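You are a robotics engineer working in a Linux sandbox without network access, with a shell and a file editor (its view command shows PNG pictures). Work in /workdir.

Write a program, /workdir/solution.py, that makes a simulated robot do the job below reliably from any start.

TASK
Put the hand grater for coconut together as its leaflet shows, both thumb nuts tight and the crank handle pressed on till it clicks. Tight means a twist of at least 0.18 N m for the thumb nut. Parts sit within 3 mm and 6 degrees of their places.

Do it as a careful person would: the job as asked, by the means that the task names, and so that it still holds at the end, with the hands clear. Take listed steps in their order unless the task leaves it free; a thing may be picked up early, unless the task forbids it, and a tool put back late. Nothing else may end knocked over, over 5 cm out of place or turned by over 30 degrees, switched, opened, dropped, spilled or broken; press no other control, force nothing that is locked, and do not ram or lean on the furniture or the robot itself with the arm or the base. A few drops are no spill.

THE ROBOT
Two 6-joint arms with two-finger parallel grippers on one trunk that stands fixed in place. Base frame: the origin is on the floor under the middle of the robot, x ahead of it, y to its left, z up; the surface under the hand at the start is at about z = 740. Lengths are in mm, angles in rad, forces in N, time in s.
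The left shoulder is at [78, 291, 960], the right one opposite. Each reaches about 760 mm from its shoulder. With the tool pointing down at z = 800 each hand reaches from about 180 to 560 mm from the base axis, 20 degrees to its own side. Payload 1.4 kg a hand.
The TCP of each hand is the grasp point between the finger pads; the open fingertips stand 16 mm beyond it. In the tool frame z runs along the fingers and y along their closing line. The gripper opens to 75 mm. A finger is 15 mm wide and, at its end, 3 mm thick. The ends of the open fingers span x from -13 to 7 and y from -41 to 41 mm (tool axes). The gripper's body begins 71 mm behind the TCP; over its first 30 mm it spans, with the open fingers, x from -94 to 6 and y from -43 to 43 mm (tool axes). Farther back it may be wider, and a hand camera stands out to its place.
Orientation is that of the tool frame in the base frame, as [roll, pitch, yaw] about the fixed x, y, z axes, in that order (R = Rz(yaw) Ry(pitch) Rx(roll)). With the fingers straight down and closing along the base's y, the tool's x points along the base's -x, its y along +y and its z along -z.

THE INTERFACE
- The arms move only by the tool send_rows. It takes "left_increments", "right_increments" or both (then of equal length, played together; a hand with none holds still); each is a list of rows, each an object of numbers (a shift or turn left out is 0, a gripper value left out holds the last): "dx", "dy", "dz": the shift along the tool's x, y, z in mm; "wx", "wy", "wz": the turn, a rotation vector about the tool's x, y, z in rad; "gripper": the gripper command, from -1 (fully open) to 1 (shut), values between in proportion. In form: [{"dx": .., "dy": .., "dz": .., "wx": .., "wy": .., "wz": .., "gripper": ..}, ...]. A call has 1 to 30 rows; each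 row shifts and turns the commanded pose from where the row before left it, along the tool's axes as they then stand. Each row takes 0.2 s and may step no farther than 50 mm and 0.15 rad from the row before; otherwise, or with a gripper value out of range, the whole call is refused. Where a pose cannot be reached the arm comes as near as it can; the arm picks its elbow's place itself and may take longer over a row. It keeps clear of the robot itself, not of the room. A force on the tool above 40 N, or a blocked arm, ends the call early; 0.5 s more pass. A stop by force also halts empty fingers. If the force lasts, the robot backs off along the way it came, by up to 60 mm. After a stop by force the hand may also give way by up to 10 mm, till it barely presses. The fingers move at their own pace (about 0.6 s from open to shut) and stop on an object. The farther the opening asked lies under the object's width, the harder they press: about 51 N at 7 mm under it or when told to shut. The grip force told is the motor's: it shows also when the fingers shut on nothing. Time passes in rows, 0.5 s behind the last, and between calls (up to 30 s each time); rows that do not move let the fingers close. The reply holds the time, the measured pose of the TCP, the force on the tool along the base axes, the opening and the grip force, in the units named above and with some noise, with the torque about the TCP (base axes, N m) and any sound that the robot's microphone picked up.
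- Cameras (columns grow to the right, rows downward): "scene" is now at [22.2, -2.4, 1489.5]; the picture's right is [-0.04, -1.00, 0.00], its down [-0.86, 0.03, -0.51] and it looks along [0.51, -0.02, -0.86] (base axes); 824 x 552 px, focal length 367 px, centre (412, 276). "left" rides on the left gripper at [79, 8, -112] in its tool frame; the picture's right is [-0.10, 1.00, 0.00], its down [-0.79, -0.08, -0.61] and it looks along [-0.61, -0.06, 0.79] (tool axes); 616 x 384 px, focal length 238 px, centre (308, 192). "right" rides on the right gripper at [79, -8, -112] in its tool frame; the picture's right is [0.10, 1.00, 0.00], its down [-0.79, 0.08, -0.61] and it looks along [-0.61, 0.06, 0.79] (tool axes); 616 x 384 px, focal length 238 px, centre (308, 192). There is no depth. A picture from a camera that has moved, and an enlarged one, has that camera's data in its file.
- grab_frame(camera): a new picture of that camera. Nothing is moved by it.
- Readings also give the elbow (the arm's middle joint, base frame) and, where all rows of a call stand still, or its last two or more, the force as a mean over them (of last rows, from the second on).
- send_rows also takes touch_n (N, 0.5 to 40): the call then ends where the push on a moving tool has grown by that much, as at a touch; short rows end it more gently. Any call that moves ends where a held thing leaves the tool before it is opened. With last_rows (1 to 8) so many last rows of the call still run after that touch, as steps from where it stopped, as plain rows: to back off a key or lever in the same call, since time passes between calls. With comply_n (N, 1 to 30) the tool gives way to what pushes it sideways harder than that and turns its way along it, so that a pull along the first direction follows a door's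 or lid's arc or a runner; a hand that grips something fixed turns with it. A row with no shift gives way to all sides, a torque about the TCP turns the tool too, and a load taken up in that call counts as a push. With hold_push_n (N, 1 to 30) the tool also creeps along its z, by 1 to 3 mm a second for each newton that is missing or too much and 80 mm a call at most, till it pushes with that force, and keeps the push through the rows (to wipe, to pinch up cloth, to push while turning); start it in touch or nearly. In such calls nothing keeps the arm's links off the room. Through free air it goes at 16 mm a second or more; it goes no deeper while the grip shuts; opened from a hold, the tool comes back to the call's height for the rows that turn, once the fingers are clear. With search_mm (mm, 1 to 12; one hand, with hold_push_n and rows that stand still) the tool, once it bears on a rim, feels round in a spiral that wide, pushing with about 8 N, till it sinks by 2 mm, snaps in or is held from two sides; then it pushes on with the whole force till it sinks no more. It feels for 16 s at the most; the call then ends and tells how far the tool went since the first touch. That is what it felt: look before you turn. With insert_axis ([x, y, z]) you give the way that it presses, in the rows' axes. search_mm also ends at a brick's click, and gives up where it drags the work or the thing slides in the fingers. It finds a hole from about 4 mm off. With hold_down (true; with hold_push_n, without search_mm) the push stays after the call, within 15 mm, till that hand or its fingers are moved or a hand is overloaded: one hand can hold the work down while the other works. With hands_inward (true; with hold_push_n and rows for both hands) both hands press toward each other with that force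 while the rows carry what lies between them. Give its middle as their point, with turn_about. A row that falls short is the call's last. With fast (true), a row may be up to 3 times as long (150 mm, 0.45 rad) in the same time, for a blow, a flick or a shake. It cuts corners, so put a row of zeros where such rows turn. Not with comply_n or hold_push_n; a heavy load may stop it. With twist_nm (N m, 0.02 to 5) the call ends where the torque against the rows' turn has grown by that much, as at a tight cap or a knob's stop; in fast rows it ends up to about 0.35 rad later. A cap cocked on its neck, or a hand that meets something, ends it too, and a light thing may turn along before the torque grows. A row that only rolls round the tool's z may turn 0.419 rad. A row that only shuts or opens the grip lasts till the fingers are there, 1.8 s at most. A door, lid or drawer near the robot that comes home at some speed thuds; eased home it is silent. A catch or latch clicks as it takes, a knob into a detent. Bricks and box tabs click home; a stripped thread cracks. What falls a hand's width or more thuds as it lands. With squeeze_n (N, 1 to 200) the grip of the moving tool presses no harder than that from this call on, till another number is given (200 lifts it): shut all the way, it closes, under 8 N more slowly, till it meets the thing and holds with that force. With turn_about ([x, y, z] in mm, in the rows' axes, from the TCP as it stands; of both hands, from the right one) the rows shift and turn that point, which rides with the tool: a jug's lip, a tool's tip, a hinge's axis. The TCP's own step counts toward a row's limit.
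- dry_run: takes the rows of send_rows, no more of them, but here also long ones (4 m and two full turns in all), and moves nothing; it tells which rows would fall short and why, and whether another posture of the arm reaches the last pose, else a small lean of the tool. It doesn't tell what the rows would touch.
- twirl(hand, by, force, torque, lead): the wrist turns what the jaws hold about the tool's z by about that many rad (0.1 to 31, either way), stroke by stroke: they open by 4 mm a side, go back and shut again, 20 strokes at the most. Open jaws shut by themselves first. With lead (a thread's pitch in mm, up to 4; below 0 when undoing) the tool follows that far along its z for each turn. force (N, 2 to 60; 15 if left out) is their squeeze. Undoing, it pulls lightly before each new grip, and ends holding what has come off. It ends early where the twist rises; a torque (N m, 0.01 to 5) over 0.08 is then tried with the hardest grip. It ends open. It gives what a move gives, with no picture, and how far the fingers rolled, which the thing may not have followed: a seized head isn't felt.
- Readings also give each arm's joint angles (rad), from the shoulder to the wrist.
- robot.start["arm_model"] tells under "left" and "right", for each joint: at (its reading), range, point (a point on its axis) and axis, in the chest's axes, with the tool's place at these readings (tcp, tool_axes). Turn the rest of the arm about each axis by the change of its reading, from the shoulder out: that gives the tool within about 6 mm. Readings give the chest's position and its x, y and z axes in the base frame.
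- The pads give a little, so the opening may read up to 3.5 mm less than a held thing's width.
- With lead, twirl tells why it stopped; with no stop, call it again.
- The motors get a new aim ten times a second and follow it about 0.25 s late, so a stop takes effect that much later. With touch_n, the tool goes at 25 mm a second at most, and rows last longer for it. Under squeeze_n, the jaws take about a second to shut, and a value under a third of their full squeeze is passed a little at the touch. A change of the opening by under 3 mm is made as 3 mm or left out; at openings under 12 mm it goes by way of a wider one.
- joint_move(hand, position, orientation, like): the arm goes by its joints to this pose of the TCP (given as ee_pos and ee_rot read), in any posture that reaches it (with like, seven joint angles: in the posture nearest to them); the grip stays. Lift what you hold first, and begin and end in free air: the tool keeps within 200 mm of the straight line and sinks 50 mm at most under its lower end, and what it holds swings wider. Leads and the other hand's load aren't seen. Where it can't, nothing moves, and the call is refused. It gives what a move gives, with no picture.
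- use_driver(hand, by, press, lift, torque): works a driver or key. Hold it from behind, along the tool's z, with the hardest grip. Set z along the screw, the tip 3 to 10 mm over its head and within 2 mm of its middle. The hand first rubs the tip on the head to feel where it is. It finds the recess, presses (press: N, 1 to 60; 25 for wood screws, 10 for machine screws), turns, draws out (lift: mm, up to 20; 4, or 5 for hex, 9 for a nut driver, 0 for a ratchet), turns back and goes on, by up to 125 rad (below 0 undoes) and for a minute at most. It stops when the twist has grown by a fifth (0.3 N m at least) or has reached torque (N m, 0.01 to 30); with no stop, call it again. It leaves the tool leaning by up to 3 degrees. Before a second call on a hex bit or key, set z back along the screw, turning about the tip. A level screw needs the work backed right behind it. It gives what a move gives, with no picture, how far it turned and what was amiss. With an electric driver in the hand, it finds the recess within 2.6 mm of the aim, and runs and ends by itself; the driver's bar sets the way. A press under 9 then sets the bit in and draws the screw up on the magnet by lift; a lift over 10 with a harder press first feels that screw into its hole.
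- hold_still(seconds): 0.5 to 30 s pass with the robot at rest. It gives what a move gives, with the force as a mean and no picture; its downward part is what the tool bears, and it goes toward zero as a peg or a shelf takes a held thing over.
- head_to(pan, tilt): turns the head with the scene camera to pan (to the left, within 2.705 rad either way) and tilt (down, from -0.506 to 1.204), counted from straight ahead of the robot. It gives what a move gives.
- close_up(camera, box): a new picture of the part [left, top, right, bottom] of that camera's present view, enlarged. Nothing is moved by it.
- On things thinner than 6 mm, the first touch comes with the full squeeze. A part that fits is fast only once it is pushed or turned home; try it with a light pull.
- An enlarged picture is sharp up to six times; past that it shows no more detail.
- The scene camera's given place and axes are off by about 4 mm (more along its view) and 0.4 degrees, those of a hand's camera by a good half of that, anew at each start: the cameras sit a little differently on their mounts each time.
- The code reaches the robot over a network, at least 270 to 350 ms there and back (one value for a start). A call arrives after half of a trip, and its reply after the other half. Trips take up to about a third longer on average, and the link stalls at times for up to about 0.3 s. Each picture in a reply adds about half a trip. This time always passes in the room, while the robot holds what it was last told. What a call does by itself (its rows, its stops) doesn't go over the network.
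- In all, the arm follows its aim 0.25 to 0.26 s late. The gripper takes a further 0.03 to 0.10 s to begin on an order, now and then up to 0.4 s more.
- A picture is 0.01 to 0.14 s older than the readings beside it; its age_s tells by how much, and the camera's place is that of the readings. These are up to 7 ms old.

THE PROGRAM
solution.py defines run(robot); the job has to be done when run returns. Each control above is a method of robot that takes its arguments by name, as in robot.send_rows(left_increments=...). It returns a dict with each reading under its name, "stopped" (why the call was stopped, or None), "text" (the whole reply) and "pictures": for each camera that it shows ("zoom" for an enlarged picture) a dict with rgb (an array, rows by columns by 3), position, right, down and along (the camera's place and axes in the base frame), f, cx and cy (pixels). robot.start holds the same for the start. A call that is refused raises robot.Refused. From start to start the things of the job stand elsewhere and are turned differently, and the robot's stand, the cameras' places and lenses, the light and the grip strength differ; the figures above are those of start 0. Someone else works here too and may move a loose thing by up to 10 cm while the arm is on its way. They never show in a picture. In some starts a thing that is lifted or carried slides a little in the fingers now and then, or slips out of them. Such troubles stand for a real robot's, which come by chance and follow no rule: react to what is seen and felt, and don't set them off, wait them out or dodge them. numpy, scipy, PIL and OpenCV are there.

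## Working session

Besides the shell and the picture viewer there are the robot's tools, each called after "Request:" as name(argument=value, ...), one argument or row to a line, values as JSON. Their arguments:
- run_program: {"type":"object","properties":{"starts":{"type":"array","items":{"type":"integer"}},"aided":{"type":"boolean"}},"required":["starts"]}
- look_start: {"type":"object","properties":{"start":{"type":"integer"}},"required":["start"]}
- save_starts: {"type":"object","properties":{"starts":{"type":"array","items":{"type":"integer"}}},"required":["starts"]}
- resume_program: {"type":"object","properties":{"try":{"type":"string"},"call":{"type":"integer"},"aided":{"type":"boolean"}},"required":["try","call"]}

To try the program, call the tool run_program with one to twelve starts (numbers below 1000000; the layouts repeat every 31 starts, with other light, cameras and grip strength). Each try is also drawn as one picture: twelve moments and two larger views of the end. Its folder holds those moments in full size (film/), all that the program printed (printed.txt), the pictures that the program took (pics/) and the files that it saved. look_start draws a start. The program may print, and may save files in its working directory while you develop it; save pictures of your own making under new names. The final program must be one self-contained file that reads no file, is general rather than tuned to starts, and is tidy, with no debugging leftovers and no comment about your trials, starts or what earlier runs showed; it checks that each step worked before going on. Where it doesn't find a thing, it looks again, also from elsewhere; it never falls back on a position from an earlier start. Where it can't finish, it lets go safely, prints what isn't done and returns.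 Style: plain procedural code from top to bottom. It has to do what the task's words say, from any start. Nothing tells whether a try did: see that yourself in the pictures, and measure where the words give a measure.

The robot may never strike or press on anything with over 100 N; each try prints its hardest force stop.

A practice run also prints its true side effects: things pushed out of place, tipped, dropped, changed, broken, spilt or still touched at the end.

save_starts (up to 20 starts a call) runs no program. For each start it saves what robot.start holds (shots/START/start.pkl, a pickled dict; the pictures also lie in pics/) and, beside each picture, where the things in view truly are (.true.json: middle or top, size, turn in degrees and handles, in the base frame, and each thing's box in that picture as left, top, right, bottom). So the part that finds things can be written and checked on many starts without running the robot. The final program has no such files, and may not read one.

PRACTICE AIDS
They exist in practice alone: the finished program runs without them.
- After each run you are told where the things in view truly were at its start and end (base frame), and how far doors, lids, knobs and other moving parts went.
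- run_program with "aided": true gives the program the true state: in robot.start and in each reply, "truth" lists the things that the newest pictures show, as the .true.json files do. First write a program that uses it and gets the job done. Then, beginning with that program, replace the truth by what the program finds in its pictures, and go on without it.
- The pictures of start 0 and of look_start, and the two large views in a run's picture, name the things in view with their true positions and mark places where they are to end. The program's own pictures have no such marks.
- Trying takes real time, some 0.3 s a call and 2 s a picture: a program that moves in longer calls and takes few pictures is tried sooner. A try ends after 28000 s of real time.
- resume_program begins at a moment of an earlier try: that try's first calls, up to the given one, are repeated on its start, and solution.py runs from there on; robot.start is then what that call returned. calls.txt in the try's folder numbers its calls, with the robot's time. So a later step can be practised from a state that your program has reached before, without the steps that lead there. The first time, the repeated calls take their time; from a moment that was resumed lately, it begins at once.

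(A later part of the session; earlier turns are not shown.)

View /workdir/tmp/ov0.png

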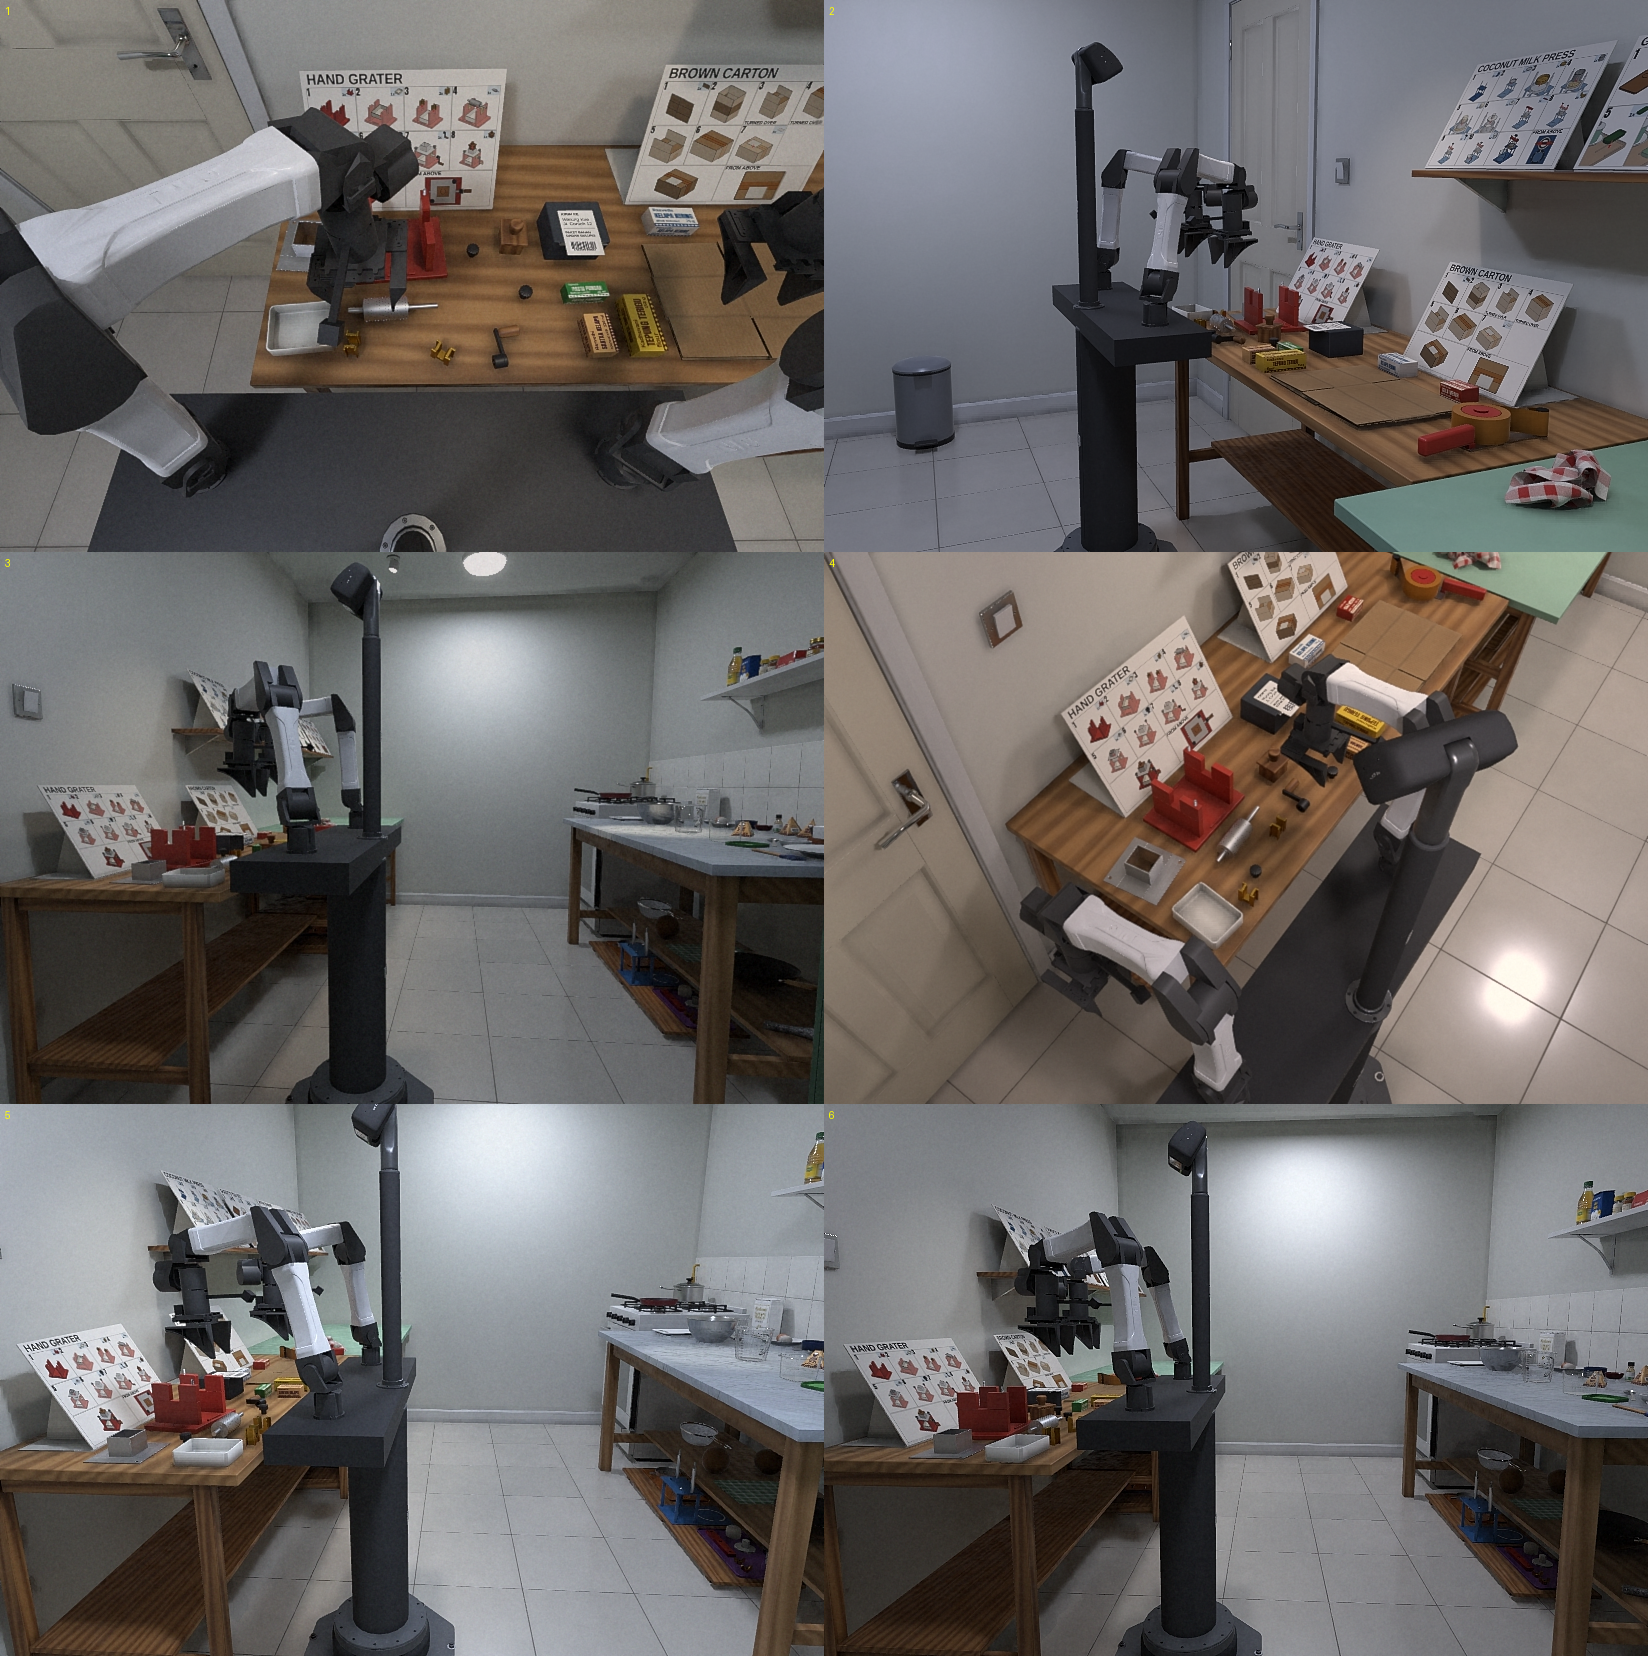

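View /workdir/tmp/ov1.png

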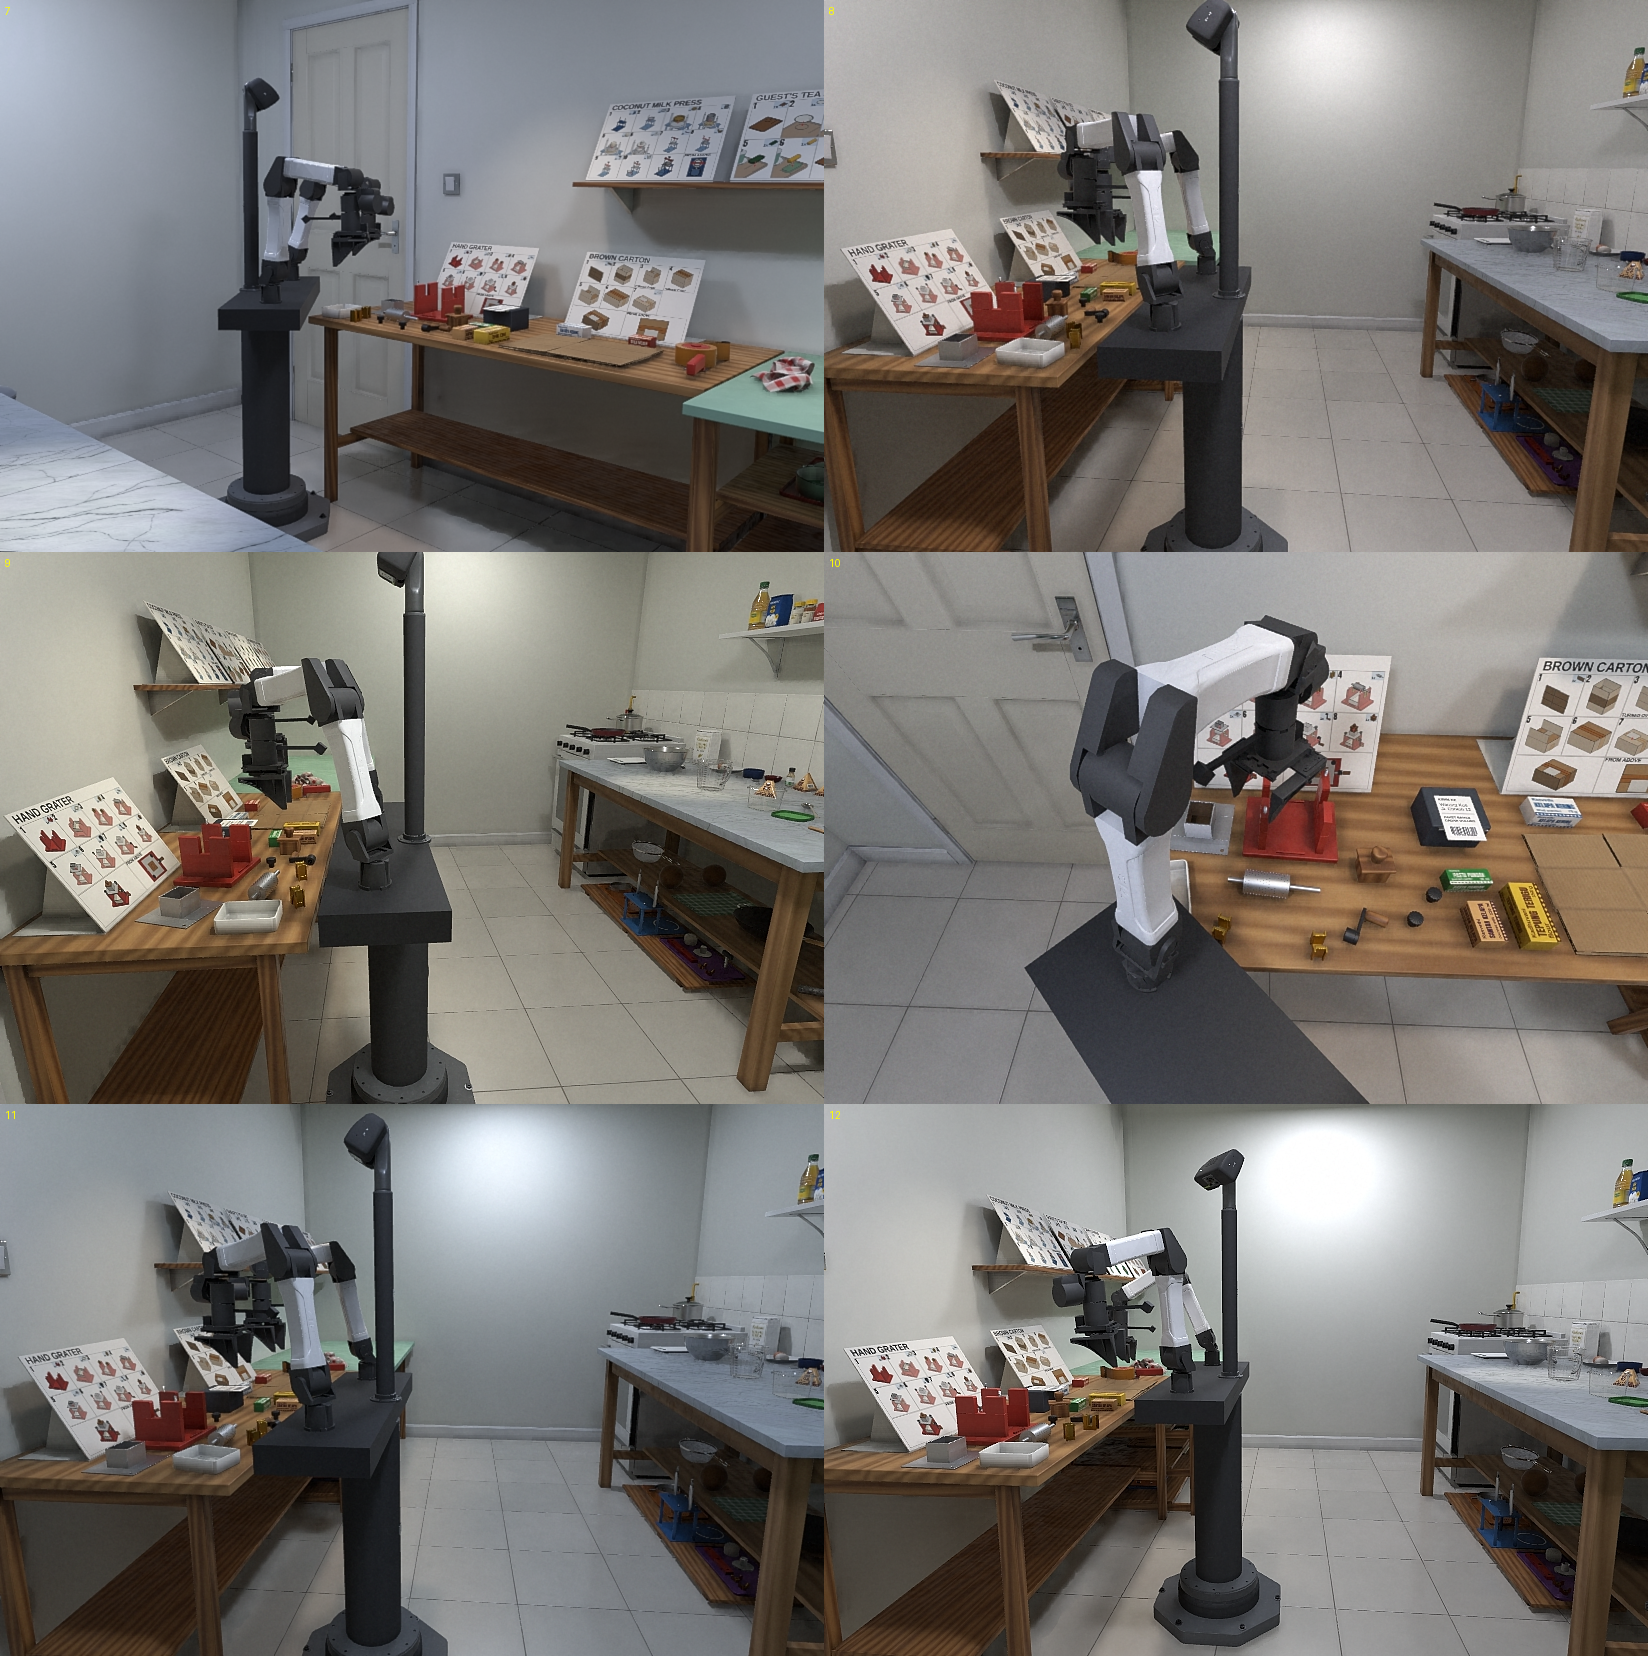

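View /workdir/tmp/ov2.png

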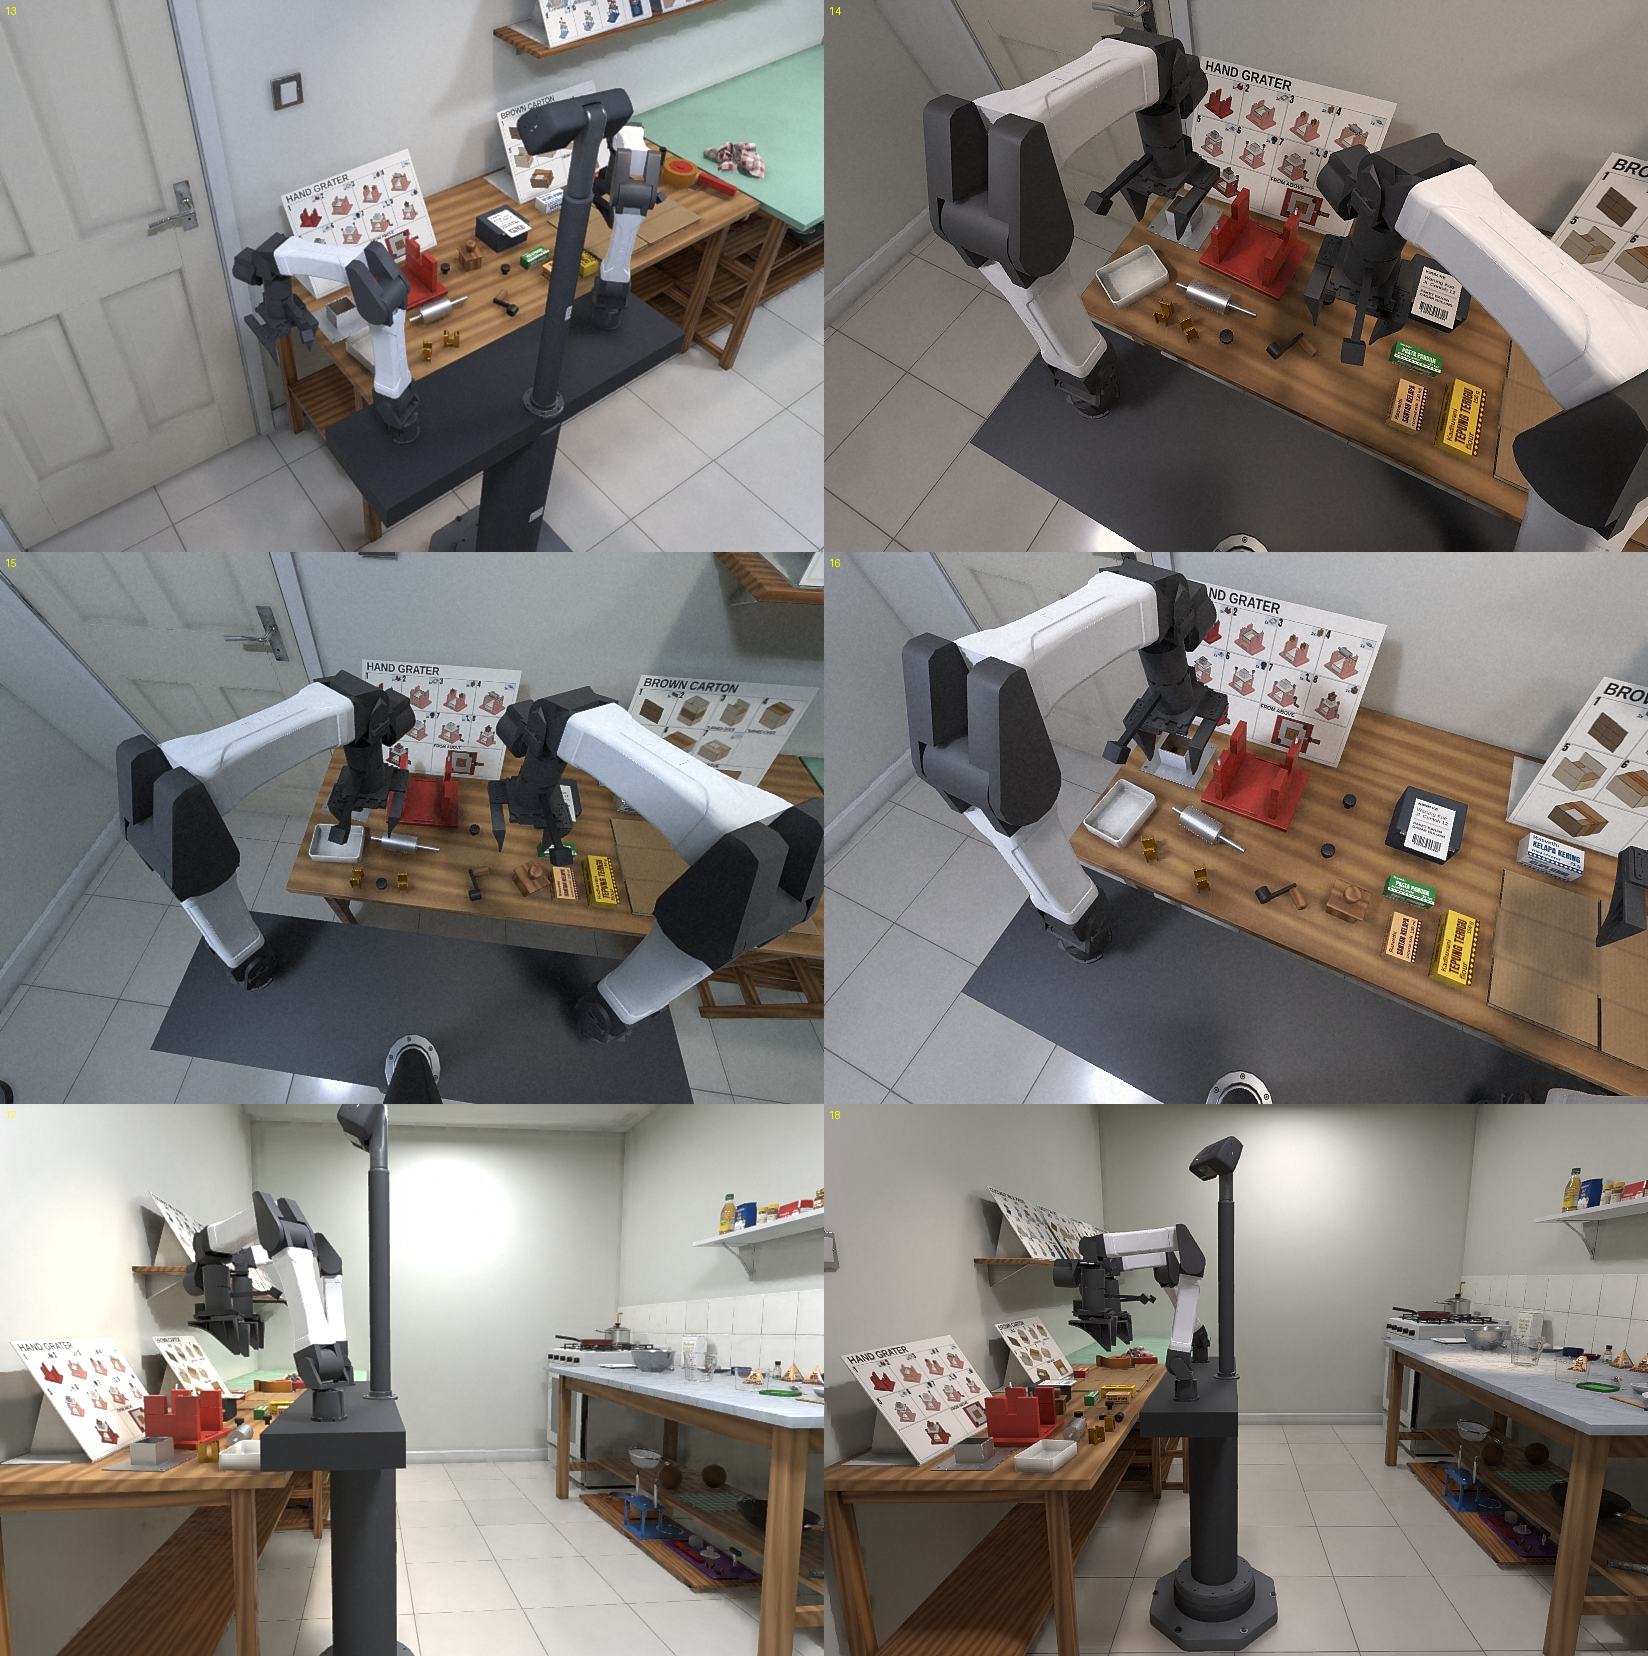

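```bash
cd /workdir; python3 - <<'E'
import json,pickle,numpy as np
np.set_printoptions(precision=2,suppress=True)
for s in range(20):
    d=pickle.load(open(f'shots/{s}/start.pkl','rb'))
    print(s,[k for k in d if 'left' not in k and 'right' not in k],'head' in d['text'])
    for c,p in d['pictures'].items():
        if c!='right': print('     ',c,p['position'],p['along'],p['right'],p['f'],p['rgb'].shape,p['cx'],p['cy'])
E
```

```text
0 ['stopped', 'text', 'time', 'chest position', 'chest axes', 'head pan, tilt', 'pictures', 'arm_model'] True
      scene [  22.2   -2.4 1489.5] [ 0.51 -0.02 -0.86] [-0.04 -1.    0.  ] 367.1 (552, 824, 3) 412.0 276.0
      left [ 215.   164.1 1100.5] [ 0.61 -0.06 -0.79] [ 0.1   1.   -0.01] 238.5 (384, 616, 3) 308.0 192.0
1 ['stopped', 'text', 'time', 'chest position', 'chest axes', 'head pan, tilt', 'pictures', 'arm_model'] True
      scene [  20.7    0.1 1487.9] [ 0.49  0.   -0.87] [ 0. -1.  0.] 385.9 (552, 824, 3) 412.0 276.0
      left [ 182.5   81.  1100.1] [ 0.61 -0.05 -0.79] [0.1  0.99 0.01] 238.5 (384, 616, 3) 308.0 192.0
2 ['stopped', 'text', 'time', 'chest position', 'chest axes', 'pictures', 'arm_model'] False
      scene [ -483.8 -2121.4  1257.6] [ 0.38  0.91 -0.14] [ 0.92 -0.39  0.  ] 758.3 (552, 824, 3) 412.0 276.0
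      left [ 211.4  173.  1100.2] [ 0.61 -0.06 -0.79] [0.1  0.99 0.  ] 238.5 (384, 616, 3) 308.0 192.0
3 ['stopped', 'text', 'time', 'chest position', 'chest axes', 'pictures', 'arm_model'] False
      scene [-281.6 1318.3 1001. ] [ 0.09 -0.99 -0.09] [-1.   -0.09  0.  ] 471.3 (552, 824, 3) 412.0 276.0
      left [ 190.1   47.8 1100.7] [ 0.61 -0.06 -0.79] [0.1  0.99 0.  ] 238.5 (384, 616, 3) 308.0 192.0
4 ['stopped', 'text', 'time', 'chest position', 'chest axes', 'pictures', 'arm_model'] False
      scene [-169.3  610.  2212.6] [ 0.34 -0.47 -0.81] [-0.81 -0.58  0.  ] 758.3 (552, 824, 3) 412.0 276.0
      left [ 226.5  310.3 1099.4] [ 0.61 -0.06 -0.79] [0.1 1.  0. ] 238.5 (384, 616, 3) 308.0 192.0
5 ['stopped', 'text', 'time', 'chest position', 'chest axes', 'pictures', 'arm_model'] False
      scene [-213.3 1403.2 1186.4] [ 0.08 -0.97 -0.21] [-1.   -0.08  0.  ] 530.3 (552, 824, 3) 412.0 276.0
      left [ 254.6  216.7 1100.3] [ 0.61 -0.07 -0.79] [ 0.1   1.   -0.01] 238.5 (384, 616, 3) 308.0 192.0
6 ['stopped', 'text', 'time', 'chest position', 'chest axes', 'pictures', 'arm_model'] False
      scene [-237.9 1460.4 1066.9] [ 0.07 -0.99 -0.12] [-1.   -0.07  0.  ] 507.1 (552, 824, 3) 412.0 276.0
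      left [ 211.8  174.  1099. ] [ 0.61 -0.06 -0.79] [0.1 1.  0. ] 238.5 (384, 616, 3) 308.0 192.0
7 ['stopped', 'text', 'time', 'chest position', 'chest axes', 'pictures', 'arm_model'] False
      scene [  376.8 -2669.2  1211.9] [ 0.05  0.99 -0.11] [ 1.   -0.05  0.  ] 758.3 (552, 824, 3) 412.0 276.0
      left [ 229.8  132.8 1100.7] [ 0.61 -0.06 -0.79] [ 0.1   0.99 -0.  ] 238.5 (384, 616, 3) 308.0 192.0
8 ['stopped', 'text', 'time', 'chest position', 'chest axes', 'pictures', 'arm_model'] False
      scene [-197.2 1353.9 1195.8] [ 0.1  -0.97 -0.2 ] [-1.  -0.1  0. ] 520.3 (552, 824, 3) 412.0 276.0
      left [ 176.4  101.5 1139.7] [ 0.61 -0.07 -0.79] [ 0.1   0.99 -0.  ] 238.5 (384, 616, 3) 308.0 192.0
9 ['stopped', 'text', 'time', 'chest position', 'chest axes', 'pictures', 'arm_model'] False
      scene [  61.5 1245.9 1250.7] [-0.08 -0.96 -0.28] [-1.    0.08  0.  ] 499.0 (552, 824, 3) 412.0 276.0
      left [ 185.    75.2 1100.4] [ 0.61 -0.06 -0.79] [0.1  0.99 0.  ] 238.5 (384, 616, 3) 308.0 192.0
10 ['stopped', 'text', 'time', 'chest position', 'chest axes', 'head pan, tilt', 'pictures', 'arm_model'] True
      scene [   5.2   54.7 1497.2] [ 0.41  0.44 -0.8 ] [ 0.73 -0.68  0.  ] 426.4 (552, 824, 3) 412.0 276.0
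      left [ 246.7  364.9 1100.4] [ 0.61 -0.06 -0.79] [0.1  0.99 0.  ] 238.5 (384, 616, 3) 308.0 192.0
11 ['stopped', 'text', 'time', 'chest position', 'chest axes', 'pictures', 'arm_model'] False
      scene [-261.6 1417.5 1181.4] [ 0.1  -0.98 -0.19] [-0.99 -0.1   0.  ] 524.9 (552, 824, 3) 412.0 276.0
      left [ 218.9  156.6 1099.4] [ 0.61 -0.06 -0.79] [0.1 1.  0. ] 238.5 (384, 616, 3) 308.0 192.0
12 ['stopped', 'text', 'time', 'chest position', 'chest axes', 'pictures', 'arm_model'] False
      scene [-247.7 1780.3 1129. ] [ 0.1  -0.98 -0.15] [-0.99 -0.11  0.  ] 529.0 (552, 824, 3) 412.0 276.0
      left [  79.4  549.6 1096.8] [ 0.6  -0.06 -0.8 ] [0.1 1.  0. ] 238.5 (384, 616, 3) 308.0 192.0
13 ['stopped', 'text', 'time', 'chest position', 'chest axes', 'pictures', 'arm_model'] False
      scene [-790.7  859.7 2141.7] [ 0.63 -0.44 -0.64] [-0.57 -0.82  0.  ] 758.3 (552, 824, 3) 412.0 276.0
      left [ 203.2  435.9 1097.1] [ 0.61 -0.05 -0.79] [0.09 1.   0.01] 238.5 (384, 616, 3) 308.0 192.0
14 ['stopped', 'text', 'time', 'chest position', 'chest axes', 'head pan, tilt', 'pictures', 'arm_model'] True
      scene [  15.2   29.9 1489.3] [ 0.46  0.22 -0.86] [ 0.44 -0.9   0.  ] 393.4 (552, 824, 3) 412.0 276.0
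      left [ 240.3  327.3 1099.3] [ 0.61 -0.06 -0.79] [0.1  0.99 0.01] 238.5 (384, 616, 3) 308.0 192.0
15 ['stopped', 'text', 'time', 'chest position', 'chest axes', 'head pan, tilt', 'pictures', 'arm_model'] True
      scene [  21.9    9.  1489.7] [ 0.51  0.07 -0.86] [ 0.13 -0.99  0.  ] 313.1 (552, 824, 3) 412.0 276.0
      left [ 229.   135.3 1099.8] [ 0.61 -0.07 -0.79] [ 0.1   0.99 -0.01] 238.5 (384, 616, 3) 308.0 192.0
16 ['stopped', 'text', 'time', 'chest position', 'chest axes', 'head pan, tilt', 'pictures', 'arm_model'] True
      scene [  14.2   26.2 1487. ] [ 0.44  0.19 -0.88] [ 0.4  -0.92  0.  ] 400.0 (552, 824, 3) 412.0 276.0
      left [ 264.3  293.2 1100.7] [ 0.6  -0.06 -0.8 ] [0.1 1.  0. ] 238.5 (384, 616, 3) 308.0 192.0
17 ['stopped', 'text', 'time', 'chest position', 'chest axes', 'pictures', 'arm_model'] False
      scene [ -20.1 1273.3 1025.4] [-0.08 -0.99 -0.1 ] [-1.    0.08  0.  ] 508.3 (552, 824, 3) 412.0 276.0
      left [ 180.5   84.1 1100. ] [ 0.61 -0.07 -0.79] [ 0.1   1.   -0.01] 238.5 (384, 616, 3) 308.0 192.0
18 ['stopped', 'text', 'time', 'chest position', 'chest axes', 'pictures', 'arm_model'] False
      scene [ -58.9 1575.2 1175.3] [-0.01 -0.98 -0.2 ] [-1.    0.01  0.  ] 484.8 (552, 824, 3) 412.0 276.0
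      left [ 175.3  310.1 1122.4] [ 0.61 -0.06 -0.79] [ 0.09  1.   -0.01] 238.5 (384, 616, 3) 308.0 192.0
19 ['stopped', 'text', 'time', 'chest position', 'chest axes', 'head pan, tilt', 'pictures', 'arm_model'] True
      scene [  22.6    2.1 1489.9] [ 0.52  0.02 -0.86] [ 0.03 -1.    0.  ] 426.0 (552, 824, 3) 412.0 276.0
      left [ 185.2   72.4 1100.2] [ 0.61 -0.06 -0.79] [0.1  0.99 0.  ] 238.5 (384, 616, 3) 308.0 192.0
```

```bash
cd /workdir
cat > solution.py <<'E'
import numpy as np, time, pickle, os, sys
from scipy.spatial.transform import Rotation as Ro
def show(r,tag):
    print('==',tag,r['time'],r['stopped'],list(r['pictures'].keys()) if 'pictures' in r else None)
    for h in ['left']:
        print('  ',r[h+'_ee_pos'],r[h+'_ee_rot'],r[h+'_ft_force'],r[h+'_gripper_width'],r[h+'_joint angles'])
def run(robot):
    print(os.getcwd(),sys.version,os.cpu_count(),dir(robot))
    t=time.time(); a=np.random.rand(500,500)
    for i in range(20): a@a
    print('cpu',time.time()-t)
    t=time.time()
    r=robot.send_rows(left_increments=[{}]*3); show(r,'still'); print(r['text']); print(r.keys(),time.time()-t)
    for k in range(3):
        t=time.time()
        r=robot.send_rows(left_increments=[{'dx':-20}]*2+[{}]); show(r,'fw'); print(time.time()-t)
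    for k in range(3):
        r=robot.send_rows(left_increments=[{'dx':20}]*2+[{}]); show(r,'bw')
    for k in range(6):
        r=robot.send_rows(left_increments=[{'dz':1}]+[{}]); show(r,'dz1')
    for k in range(6):
        r=robot.send_rows(left_increments=[{'dz':-1}]+[{}]); show(r,'dz-1')
    for k in range(6):
        r=robot.send_rows(left_increments=[{'dy':1}]+[{}]); show(r,'dy1')
    for k in range(6):
        r=robot.send_rows(left_increments=[{'dy':-1}]+[{}]); show(r,'dy-1')
    r=robot.hold_still(seconds=2); show(r,'hold')
    r=robot.dry_run(left_increments=[{'dx':-400}]); print(r)
    t=time.time()
    r=robot.grab_frame(camera='left'); print(r['text'],r.keys(),time.time()-t)
    t=time.time()
    r=robot.close_up(camera='left',box=[200,50,400,250]); print(r['text'],r.keys(),time.time()-t,r['pictures']['zoom']['rgb'].shape,{k:v for k,v in r['pictures']['zoom'].items() if k!='rgb'})
    r=robot.close_up(camera='left',box=[0,0,616,384]); print(r['text'],r.keys(),time.time()-t,r['pictures']['zoom']['rgb'].shape,{k:v for k,v in r['pictures']['zoom'].items() if k!='rgb'})
    r=robot.joint_move(hand='left',position=[400,250,950],orientation=[-3.14,0,3.14]); show(r,'jm'); print(r['text'])
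E
```

```text
(no output)
```

Request:
run_program(
  starts=[0],
)

```text
start 0: the program ran to its end; ended at 45 s after 37 calls; force stops 0; side effects: none; picture: runs/003_start0/film.png
truly, at the start (base frame, mm): grater frame middle [530.0, -22.0, 812.0], turned 92.0 degrees; catch pan middle [368.0, 225.0, 758.0], turned -90.0 degrees; bearing block middle [275.0, 215.0, 762.0], turned -5.0 degrees; bearing block middle [325.0, 140.0, 762.0], turned 84.0 degrees; pinned roller middle [394.0, 20.0, 763.0], turned -180.0 degrees; feed hopper middle [523.0, 172.0, 765.0], turned -88.0 degrees; wooden pusher middle [318.0, -29.0, 781.0], turned 83.0 degrees; crank handle middle [378.0, -194.0, 753.0], turned 6.0 degrees; thumb nut middle [497.0, -184.0, 754.0], turned -178.0 degrees; thumb nut middle [604.0, -231.0, 754.0], turned -161.0 degrees; flour box middle [363.0, -460.0, 760.0], turned 0.0 degrees; coconut milk brick middle [343.0, -370.0, 758.0], turned 2.0 degrees; brown carton left bottom flap middle [343.0, -615.0, 749.0], turned to 0.0 degrees (shut 90.0, open 0.0); pandan paste box middle [438.0, -365.0, 757.0], turned -87.0 degrees; brown carton front bottom flap middle [339.0, -650.0, 742.0], turned to 0.0 degrees (shut 90.0, open 0.0); brown carton left wall middle [433.0, -615.0, 749.0], turned to 2.0 degrees (shut 90.0, open 0.0)
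truly, at the end (base frame, mm): grater frame middle [530.0, -22.0, 812.0], turned 92.0 degrees; catch pan middle [368.0, 225.0, 758.0], turned -90.0 degrees; bearing block middle [275.0, 215.0, 762.0], turned -5.0 degrees; bearing block middle [325.0, 140.0, 762.0], turned 84.0 degrees; pinned roller middle [394.0, 20.0, 763.0], turned -180.0 degrees; feed hopper middle [523.0, 172.0, 765.0], turned -88.0 degrees; wooden pusher middle [318.0, -29.0, 781.0], turned 83.0 degrees; crank handle middle [378.0, -194.0, 753.0], turned 6.0 degrees; thumb nut middle [497.0, -184.0, 754.0], turned -178.0 degrees; thumb nut middle [604.0, -231.0, 754.0], turned -161.0 degrees; flour box middle [363.0, -460.0, 760.0], turned 0.0 degrees; coconut milk brick middle [343.0, -370.0, 758.0], turned 2.0 degrees; brown carton left bottom flap middle [343.0, -615.0, 749.0], turned to 0.0 degrees (shut 90.0, open 0.0); pandan paste box middle [438.0, -365.0, 757.0], turned -87.0 degrees; brown carton front bottom flap middle [339.0, -650.0, 742.0], turned to 0.0 degrees (shut 90.0, open 0.0); brown carton left wall middle [433.0, -615.0, 749.0], turned to 2.0 degrees (shut 90.0, open 0.0)
truly, parts that move: brown carton left bottom flap turns from 90 (shut) to 0 (open) degrees: 0 at the start, 0 to 0 on the way, 0 at the end; brown carton front bottom flap turns from 90 (shut) to 0 (open) degrees: 0 at the start, 0 to 0 on the way, 0 at the end; brown carton left wall turns from 90 (shut) to 0 (open) degrees: 2 at the start, 2 to 2 on the way, 2 at the end
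158.0, 987.0] [-3.136, 0.0, 3.14] [-0.2, 0.0, -1.2] 74.9 [0.478, 0.129, 0.0, 1.66, 1.351, 1.566, 0.476]
== dy-1 38.9 None []
   [288.3, 157.4, 987.7] [-3.135, 0.003, 3.14] [-0.3, 0.8, -0.2] 74.9 [0.48, 0.129, 0.0, 1.656, 1.351, 1.566, 0.478]
== hold 41.7 None []
   [288.4, 157.4, 987.7] [-3.135, 0.003, 3.14] [-0.2, 0.3, 0.3] 74.9 [0.48, 0.129, 0.0, 1.656, 1.351, 1.566, 0.478]
{'stopped': None, 'text': 'left hand would fall short: row 1 (row 1: joint 4 at its end (1 is at the shoulder); short by 275.0 mm and 0.0 rad; no clear posture reaches the last pose from here)', 'left hand would fall short': 'row 1 (row 1: joint 4 at its end (1 is at the shoulder); short by 275.0 mm and 0.0 rad; no clear posture reaches the last pose from here)', 'pictures': {}}
taken dict_keys(['stopped', 'text', 'taken', 'pictures']) 0.7216718196868896
1.92 times; it has an f, cx and cy of its own dict_keys(['stopped', 'text', '1.92 times; it has an f, cx and cy of its own', 'pictures']) 0.9035797119140625 (384, 616, 3) {'position': array([ 207.7,  165.6, 1098.6]), 'right': array([ 0.0993,  0.9951, -0.0064]), 'down': array([ 0.7854, -0.0743,  0.6145]), 'along': array([ 0.6109, -0.0661, -0.789 ]), 'f': 457.9, 'cx': 323.4, 'cy': 272.6, 'age_s': 0.044}
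1.00 times; it has an f, cx and cy of its own dict_keys(['stopped', 'text', '1.00 times; it has an f, cx and cy of its own', 'pictures']) 1.8112354278564453 (384, 616, 3) {'position': array([ 207.7,  165.6, 1098.6]), 'right': array([ 0.0993,  0.9951, -0.0065]), 'down': array([ 0.7854, -0.0743,  0.6145]), 'along': array([ 0.6109, -0.0661, -0.789 ]), 'f': 238.5, 'cx': 308.0, 'cy': 192.0, 'age_s': 0.018}
== jm 44.6 None []
   [398.5, 249.8, 950.7] [-3.14, 0.005, 3.14] [-2.7, 1.5, -1.2] 74.9 [0.131, 0.44, 0.0, 1.401, 1.295, 1.571, 0.129]
time: 44.6
left_ee_pos: [398.5, 249.8, 950.7]
left_ee_rot: [-3.14, 0.005, 3.14]
left_ft_force: [-2.7, 1.5, -1.2]
left_torque: [0.0, 0.01, 0.05]
left_gripper_width: 74.9
left_grasp_force: 0.1
left_joint angles: [0.131, 0.44, 0.0, 1.401, 1.295, 1.571, 0.129]
left_elbow: [190.8, 283.0, 1199.0]
right_ee_pos: [260.3, -460.6, 987.5]
right_ee_rot: [-3.128, 0.0, -3.14]
right_ft_force: [-0.3, -0.6, 0.0]
right_torque: [0.05, 0.01, 0.01]
right_gripper_width: 74.9
right_grasp_force: 0.0
right_joint angles: [-0.576, 0.07, 0.0, 1.723, 1.342, 1.583, -0.576]
right_elbow: [91.9, -321.0, 1223.1]
chest position: [-0.0, -0.1, 959.9]
chest axes: [[1.0, 0.0, 0.0], [0.0, 1.0, 0.0], [0.0, 0.0, 1.0]]
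head pan, tilt: [-0.035, 1.033]
```

```bash
cd /workdir; grep -v '^left_\|^right_\|^chest\|^head' runs/003_start0/printed.txt | cut -c1-700 | head -95; ls runs/003_start0/pics
```

```text
/workdir/runs/003_start0 3.13.15 (main, Aug  5 2026, 12:25:43) [GCC 15.3.0] 2 ['Refused', '__class__', '__delattr__', '__dict__', '__dir__', '__doc__', '__eq__', '__firstlineno__', '__format__', '__ge__', '__getattr__', '__getattribute__', '__getstate__', '__gt__', '__hash__', '__init__', '__init_subclass__', '__le__', '__lt__', '__module__', '__ne__', '__new__', '__reduce__', '__reduce_ex__', '__repr__', '__setattr__', '__sizeof__', '__static_attributes__', '__str__', '__subclasshook__', '__weakref__', '_answer', '_n', 'start']
cpu 0.05768704414367676
== still 1.3 None []
   [295.9, 155.8, 989.5] [-3.136, 0.002, -3.141] [-0.2, 0.4, 0.2] 74.9 [0.473, 0.159, 0.0, 1.616, 1.363, 1.566, 0.473]
time: 1.3
left joints allow a turn about the tool's z of: [2.618, -1.571]
dict_keys(['stopped', 'text', 'time', 'left_ee_pos', 'left_ee_rot', 'left_ft_force', 'left_mean force', 'left_torque', 'left_gripper_width', 'left_grasp_force', 'left_joint angles', 'left_elbow', 'right_ee_pos', 'right_ee_rot', 'right_ft_force', 'right_mean force', 'right_torque', 'right_gripper_width', 'right_grasp_force', 'right_joint angles', 'right_elbow', "left joints allow a turn about the tool's z of", 'chest position', 'chest axes', 'head pan, tilt', 'pictures']) 1.9355957508087158
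== fw 2.8 None []
   [334.0, 154.9, 990.1] [-3.134, 0.007, 3.142] [-1.0, 0.4, -0.8] 74.9 [0.426, 0.29, 0.0, 1.45, 1.391, 1.567, 0.426]
1.0911610126495361
== fw 4.2 None []
   [373.4, 154.7, 990.4] [-3.134, 0.009, 3.142] [-1.2, 0.4, -0.6] 74.9 [0.384, 0.443, 0.0, 1.239, 1.449, 1.567, 0.386]
1.5761997699737549
== fw 5.4 None []
   [417.8, 151.3, 988.3] [-3.123, 0.045, 3.141] [-3.0, 0.6, -1.3] 74.9 [0.354, 0.6, 0.0, 1.0, 1.491, 1.567, 0.354]
1.147062063217163
== bw 6.8 None []
   [369.4, 156.6, 989.7] [-3.14, -0.003, 3.14] [1.5, -0.7, 0.7] 74.9 [0.384, 0.436, 0.0, 1.253, 1.454, 1.567, 0.382]
== bw 8.2 None []
   [328.5, 156.0, 987.6] [-3.14, -0.005, 3.14] [0.7, -0.1, 0.8] 74.9 [0.429, 0.281, 0.0, 1.475, 1.389, 1.567, 0.429]
== bw 9.7 None []
   [290.7, 157.8, 988.1] [-3.138, -0.003, 3.14] [1.8, -0.7, 0.7] 74.9 [0.476, 0.143, 0.0, 1.641, 1.36, 1.566, 0.475]
== dz1 10.8 None []
   [289.6, 157.5, 987.3] [-3.138, -0.003, 3.14] [0.7, -0.1, 0.0] 74.9 [0.478, 0.14, 0.0, 1.648, 1.356, 1.566, 0.476]
== dz1 12.1 None []
   [288.8, 157.0, 985.6] [-3.138, -0.005, 3.14] [0.3, 0.5, -0.4] 74.9 [0.482, 0.14, 0.0, 1.655, 1.351, 1.566, 0.48]
== dz1 13.3 None []
   [288.4, 156.8, 985.2] [-3.138, -0.002, 3.14] [0.9, 0.8, -0.2] 74.9 [0.482, 0.136, 0.0, 1.66, 1.347, 1.566, 0.48]
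== dz1 14.5 None []
   [288.5, 156.7, 984.2] [-3.138, -0.003, 3.14] [0.9, -0.6, 0.5] 74.9 [0.482, 0.136, 0.0, 1.663, 1.342, 1.566, 0.48]
== dz1 15.8 None []
   [288.6, 156.6, 983.2] [-3.138, -0.002, 3.14] [1.0, -1.0, 0.2] 74.9 [0.482, 0.136, 0.0, 1.667, 1.337, 1.566, 0.48]
== dz1 17.0 None []
   [288.7, 156.7, 981.9] [-3.138, -0.002, 3.14] [1.6, 0.3, -0.1] 74.9 [0.482, 0.136, 0.0, 1.674, 1.332, 1.566, 0.48]
== dz-1 18.2 None []
   [288.7, 156.7, 981.9] [-3.138, -0.002, 3.14] [1.3, -0.4, -0.3] 74.9 [0.482, 0.136, 0.0, 1.674, 1.332, 1.566, 0.48]
== dz-1 19.4 None []
   [288.2, 156.5, 982.0] [-3.138, -0.003, 3.14] [0.8, 0.7, -1.3] 74.9 [0.483, 0.136, 0.0, 1.674, 1.333, 1.566, 0.482]
== dz-1 20.6 None []
   [288.2, 156.4, 982.8] [-3.138, -0.003, 3.14] [0.4, -0.1, -0.8] 74.9 [0.483, 0.136, 0.0, 1.67, 1.337, 1.566, 0.482]
== dz-1 21.8 None []
   [288.4, 156.3, 983.4] [-3.138, -0.002, 3.14] [-2.1, 1.7, -2.0] 74.9 [0.483, 0.136, 0.0, 1.667, 1.339, 1.566, 0.482]
== dz-1 23.0 None []
   [288.6, 156.2, 985.0] [-3.136, -0.002, 3.14] [-0.5, 1.0, -0.2] 74.9 [0.483, 0.136, 0.0, 1.66, 1.344, 1.566, 0.482]
== dz-1 24.2 None []
   [288.5, 156.0, 986.0] [-3.136, -0.002, 3.14] [-1.3, 1.5, -1.3] 74.9 [0.483, 0.136, 0.0, 1.656, 1.349, 1.566, 0.482]
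== dy1 25.5 None []
   [288.8, 157.0, 986.2] [-3.138, -0.002, -3.141] [1.0, 0.6, 0.5] 74.9 [0.48, 0.136, 0.0, 1.656, 1.349, 1.566, 0.48]
== dy1 26.7 None []
   [288.7, 157.6, 986.8] [-3.136, 0.0, -3.14] [-0.2, -0.8, -0.4] 74.9 [0.478, 0.133, 0.0, 1.656, 1.351, 1.566, 0.48]
== dy1 28.0 None []
   [288.7, 157.6, 986.8] [-3.136, 0.0, -3.14] [0.8, -0.4, -0.5] 74.9 [0.478, 0.133, 0.0, 1.656, 1.349, 1.566, 0.48]
== dy1 29.2 None []
   [289.0, 158.7, 986.7] [-3.136, 0.0, 3.141] [0.2, -0.5, 0.1] 74.9 [0.475, 0.133, 0.0, 1.656, 1.351, 1.566, 0.476]
== dy1 30.4 None []
   [289.1, 159.2, 987.4] [-3.136, 0.002, 3.141] [0.9, 0.7, -0.1] 74.9 [0.473, 0.129, 0.0, 1.658, 1.351, 1.566, 0.475]
== dy1 31.6 None []
   [289.1, 161.2, 986.9] [-3.136, 0.0, -3.14] [-0.3, -0.9, 0.2] 74.9 [0.468, 0.129, 0.0, 1.662, 1.351, 1.566, 0.469]
== dy-1 32.8 None []
   [288.9, 160.9, 986.9] [-3.136, 0.0, 3.141] [0.2, 0.4, 0.7] 74.9 [0.469, 0.129, 0.0, 1.662, 1.351, 1.566, 0.469]
== dy-1 34.0 None []
   [288.9, 160.3, 986.9] [-3.136, 0.0, 3.14] [-0.2, -0.2, -0.2] 74.9 [0.471, 0.129, 0.0, 1.662, 1.351, 1.566, 0.469]
== dy-1 35.2 None []
   [288.6, 159.8, 986.9] [-3.136, 0.0, 3.14] [-0.3, -0.2, -0.3] 74.9 [0.473, 0.129, 0.0, 1.662, 1.351, 1.566, 0.471]
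== dy-1 36.5 None []
   [288.2, 158.8, 986.9] [-3.136, 0.0, 3.14] [-0.4, 0.7, 0.4] 74.9 [0.476, 0.129, 0.0, 1.66, 1.351, 1.566, 0.475]
== dy-1 37.7 None []
   [287.6, 158.0, 987.0] [-3.136, 0.0, 3.14] [-0.2, 0.0, -1.2] 74.9 [0.478, 0.129, 0.0, 1.66, 1.351, 1.566, 0.476]
== dy-1 38.9 None []
   [288.3, 157.4, 987.7] [-3.135, 0.003, 3.14] [-0.3, 0.8, -0.2] 74.9 [0.48, 0.129, 0.0, 1.656, 1.351, 1.566, 0.478]
== hold 41.7 None []
   [288.4, 157.4, 987.7] [-3.135, 0.003, 3.14] [-0.2, 0.3, 0.3] 74.9 [0.48, 0.129, 0.0, 1.656, 1.351, 1.566, 0.478]
{'stopped': None, 'text': 'left hand would fall short: row 1 (row 1: joint 4 at its end (1 is at the shoulder); short by 275.0 mm and 0.0 rad; no clear posture reaches the last pose from here)', 'left hand would fall short': 'row 1 (row 1: joint 4 at its end (1 is at the shoulder); short by 275.0 mm and 0.0 rad; no clear posture reaches the last pose from here)', 'pictures': {}}
taken dict_keys(['stopped', 'text', 'taken', 'pictures']) 0.7216718196868896
1.92 times; it has an f, cx and cy of its own dict_keys(['stopped', 'text', '1.92 times; it has an f, cx and cy of its own', 'pictures']) 0.9035797119140625 (384, 616, 3) {'position': array([ 207.7,  165.6, 1098.6]), 'right': array([ 0.0993,  0.9951, -0.0064]), 'down': array([ 0.7854, -0.0743,  0.6145]), 'along': array([ 0.6109, -0.0661, -0.789 ]), 'f': 457.9, 'cx': 323.4, 'cy': 272.6, 'age_s': 0.044}
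1.00 times; it has an f, cx and cy of its own dict_keys(['stopped', 'text', '1.00 times; it has an f, cx and cy of its own', 'pictures']) 1.8112354278564453 (384, 616, 3) {'position': array([ 207.7,  165.6, 1098.6]), 'right': array([ 0.0993,  0.9951, -0.0065]), 'down': array([ 0.7854, -0.0743,  0.6145]), 'along': array([ 0.6109, -0.0661, -0.789 ]), 'f': 238.5, 'cx': 308.0, 'cy': 192.0, 'age_s': 0.018}
== jm 44.6 None []
   [398.5, 249.8, 950.7] [-3.14, 0.005, 3.14] [-2.7, 1.5, -1.2] 74.9 [0.131, 0.44, 0.0, 1.401, 1.295, 1.571, 0.129]
time: 44.6
000_left.json
000_left.png
000_right.json
000_right.png
000_scene.json
000_scene.png
041_left.json
041_left.png
042_zoom.json
042_zoom.png
043_zoom.json
043_zoom.png
```

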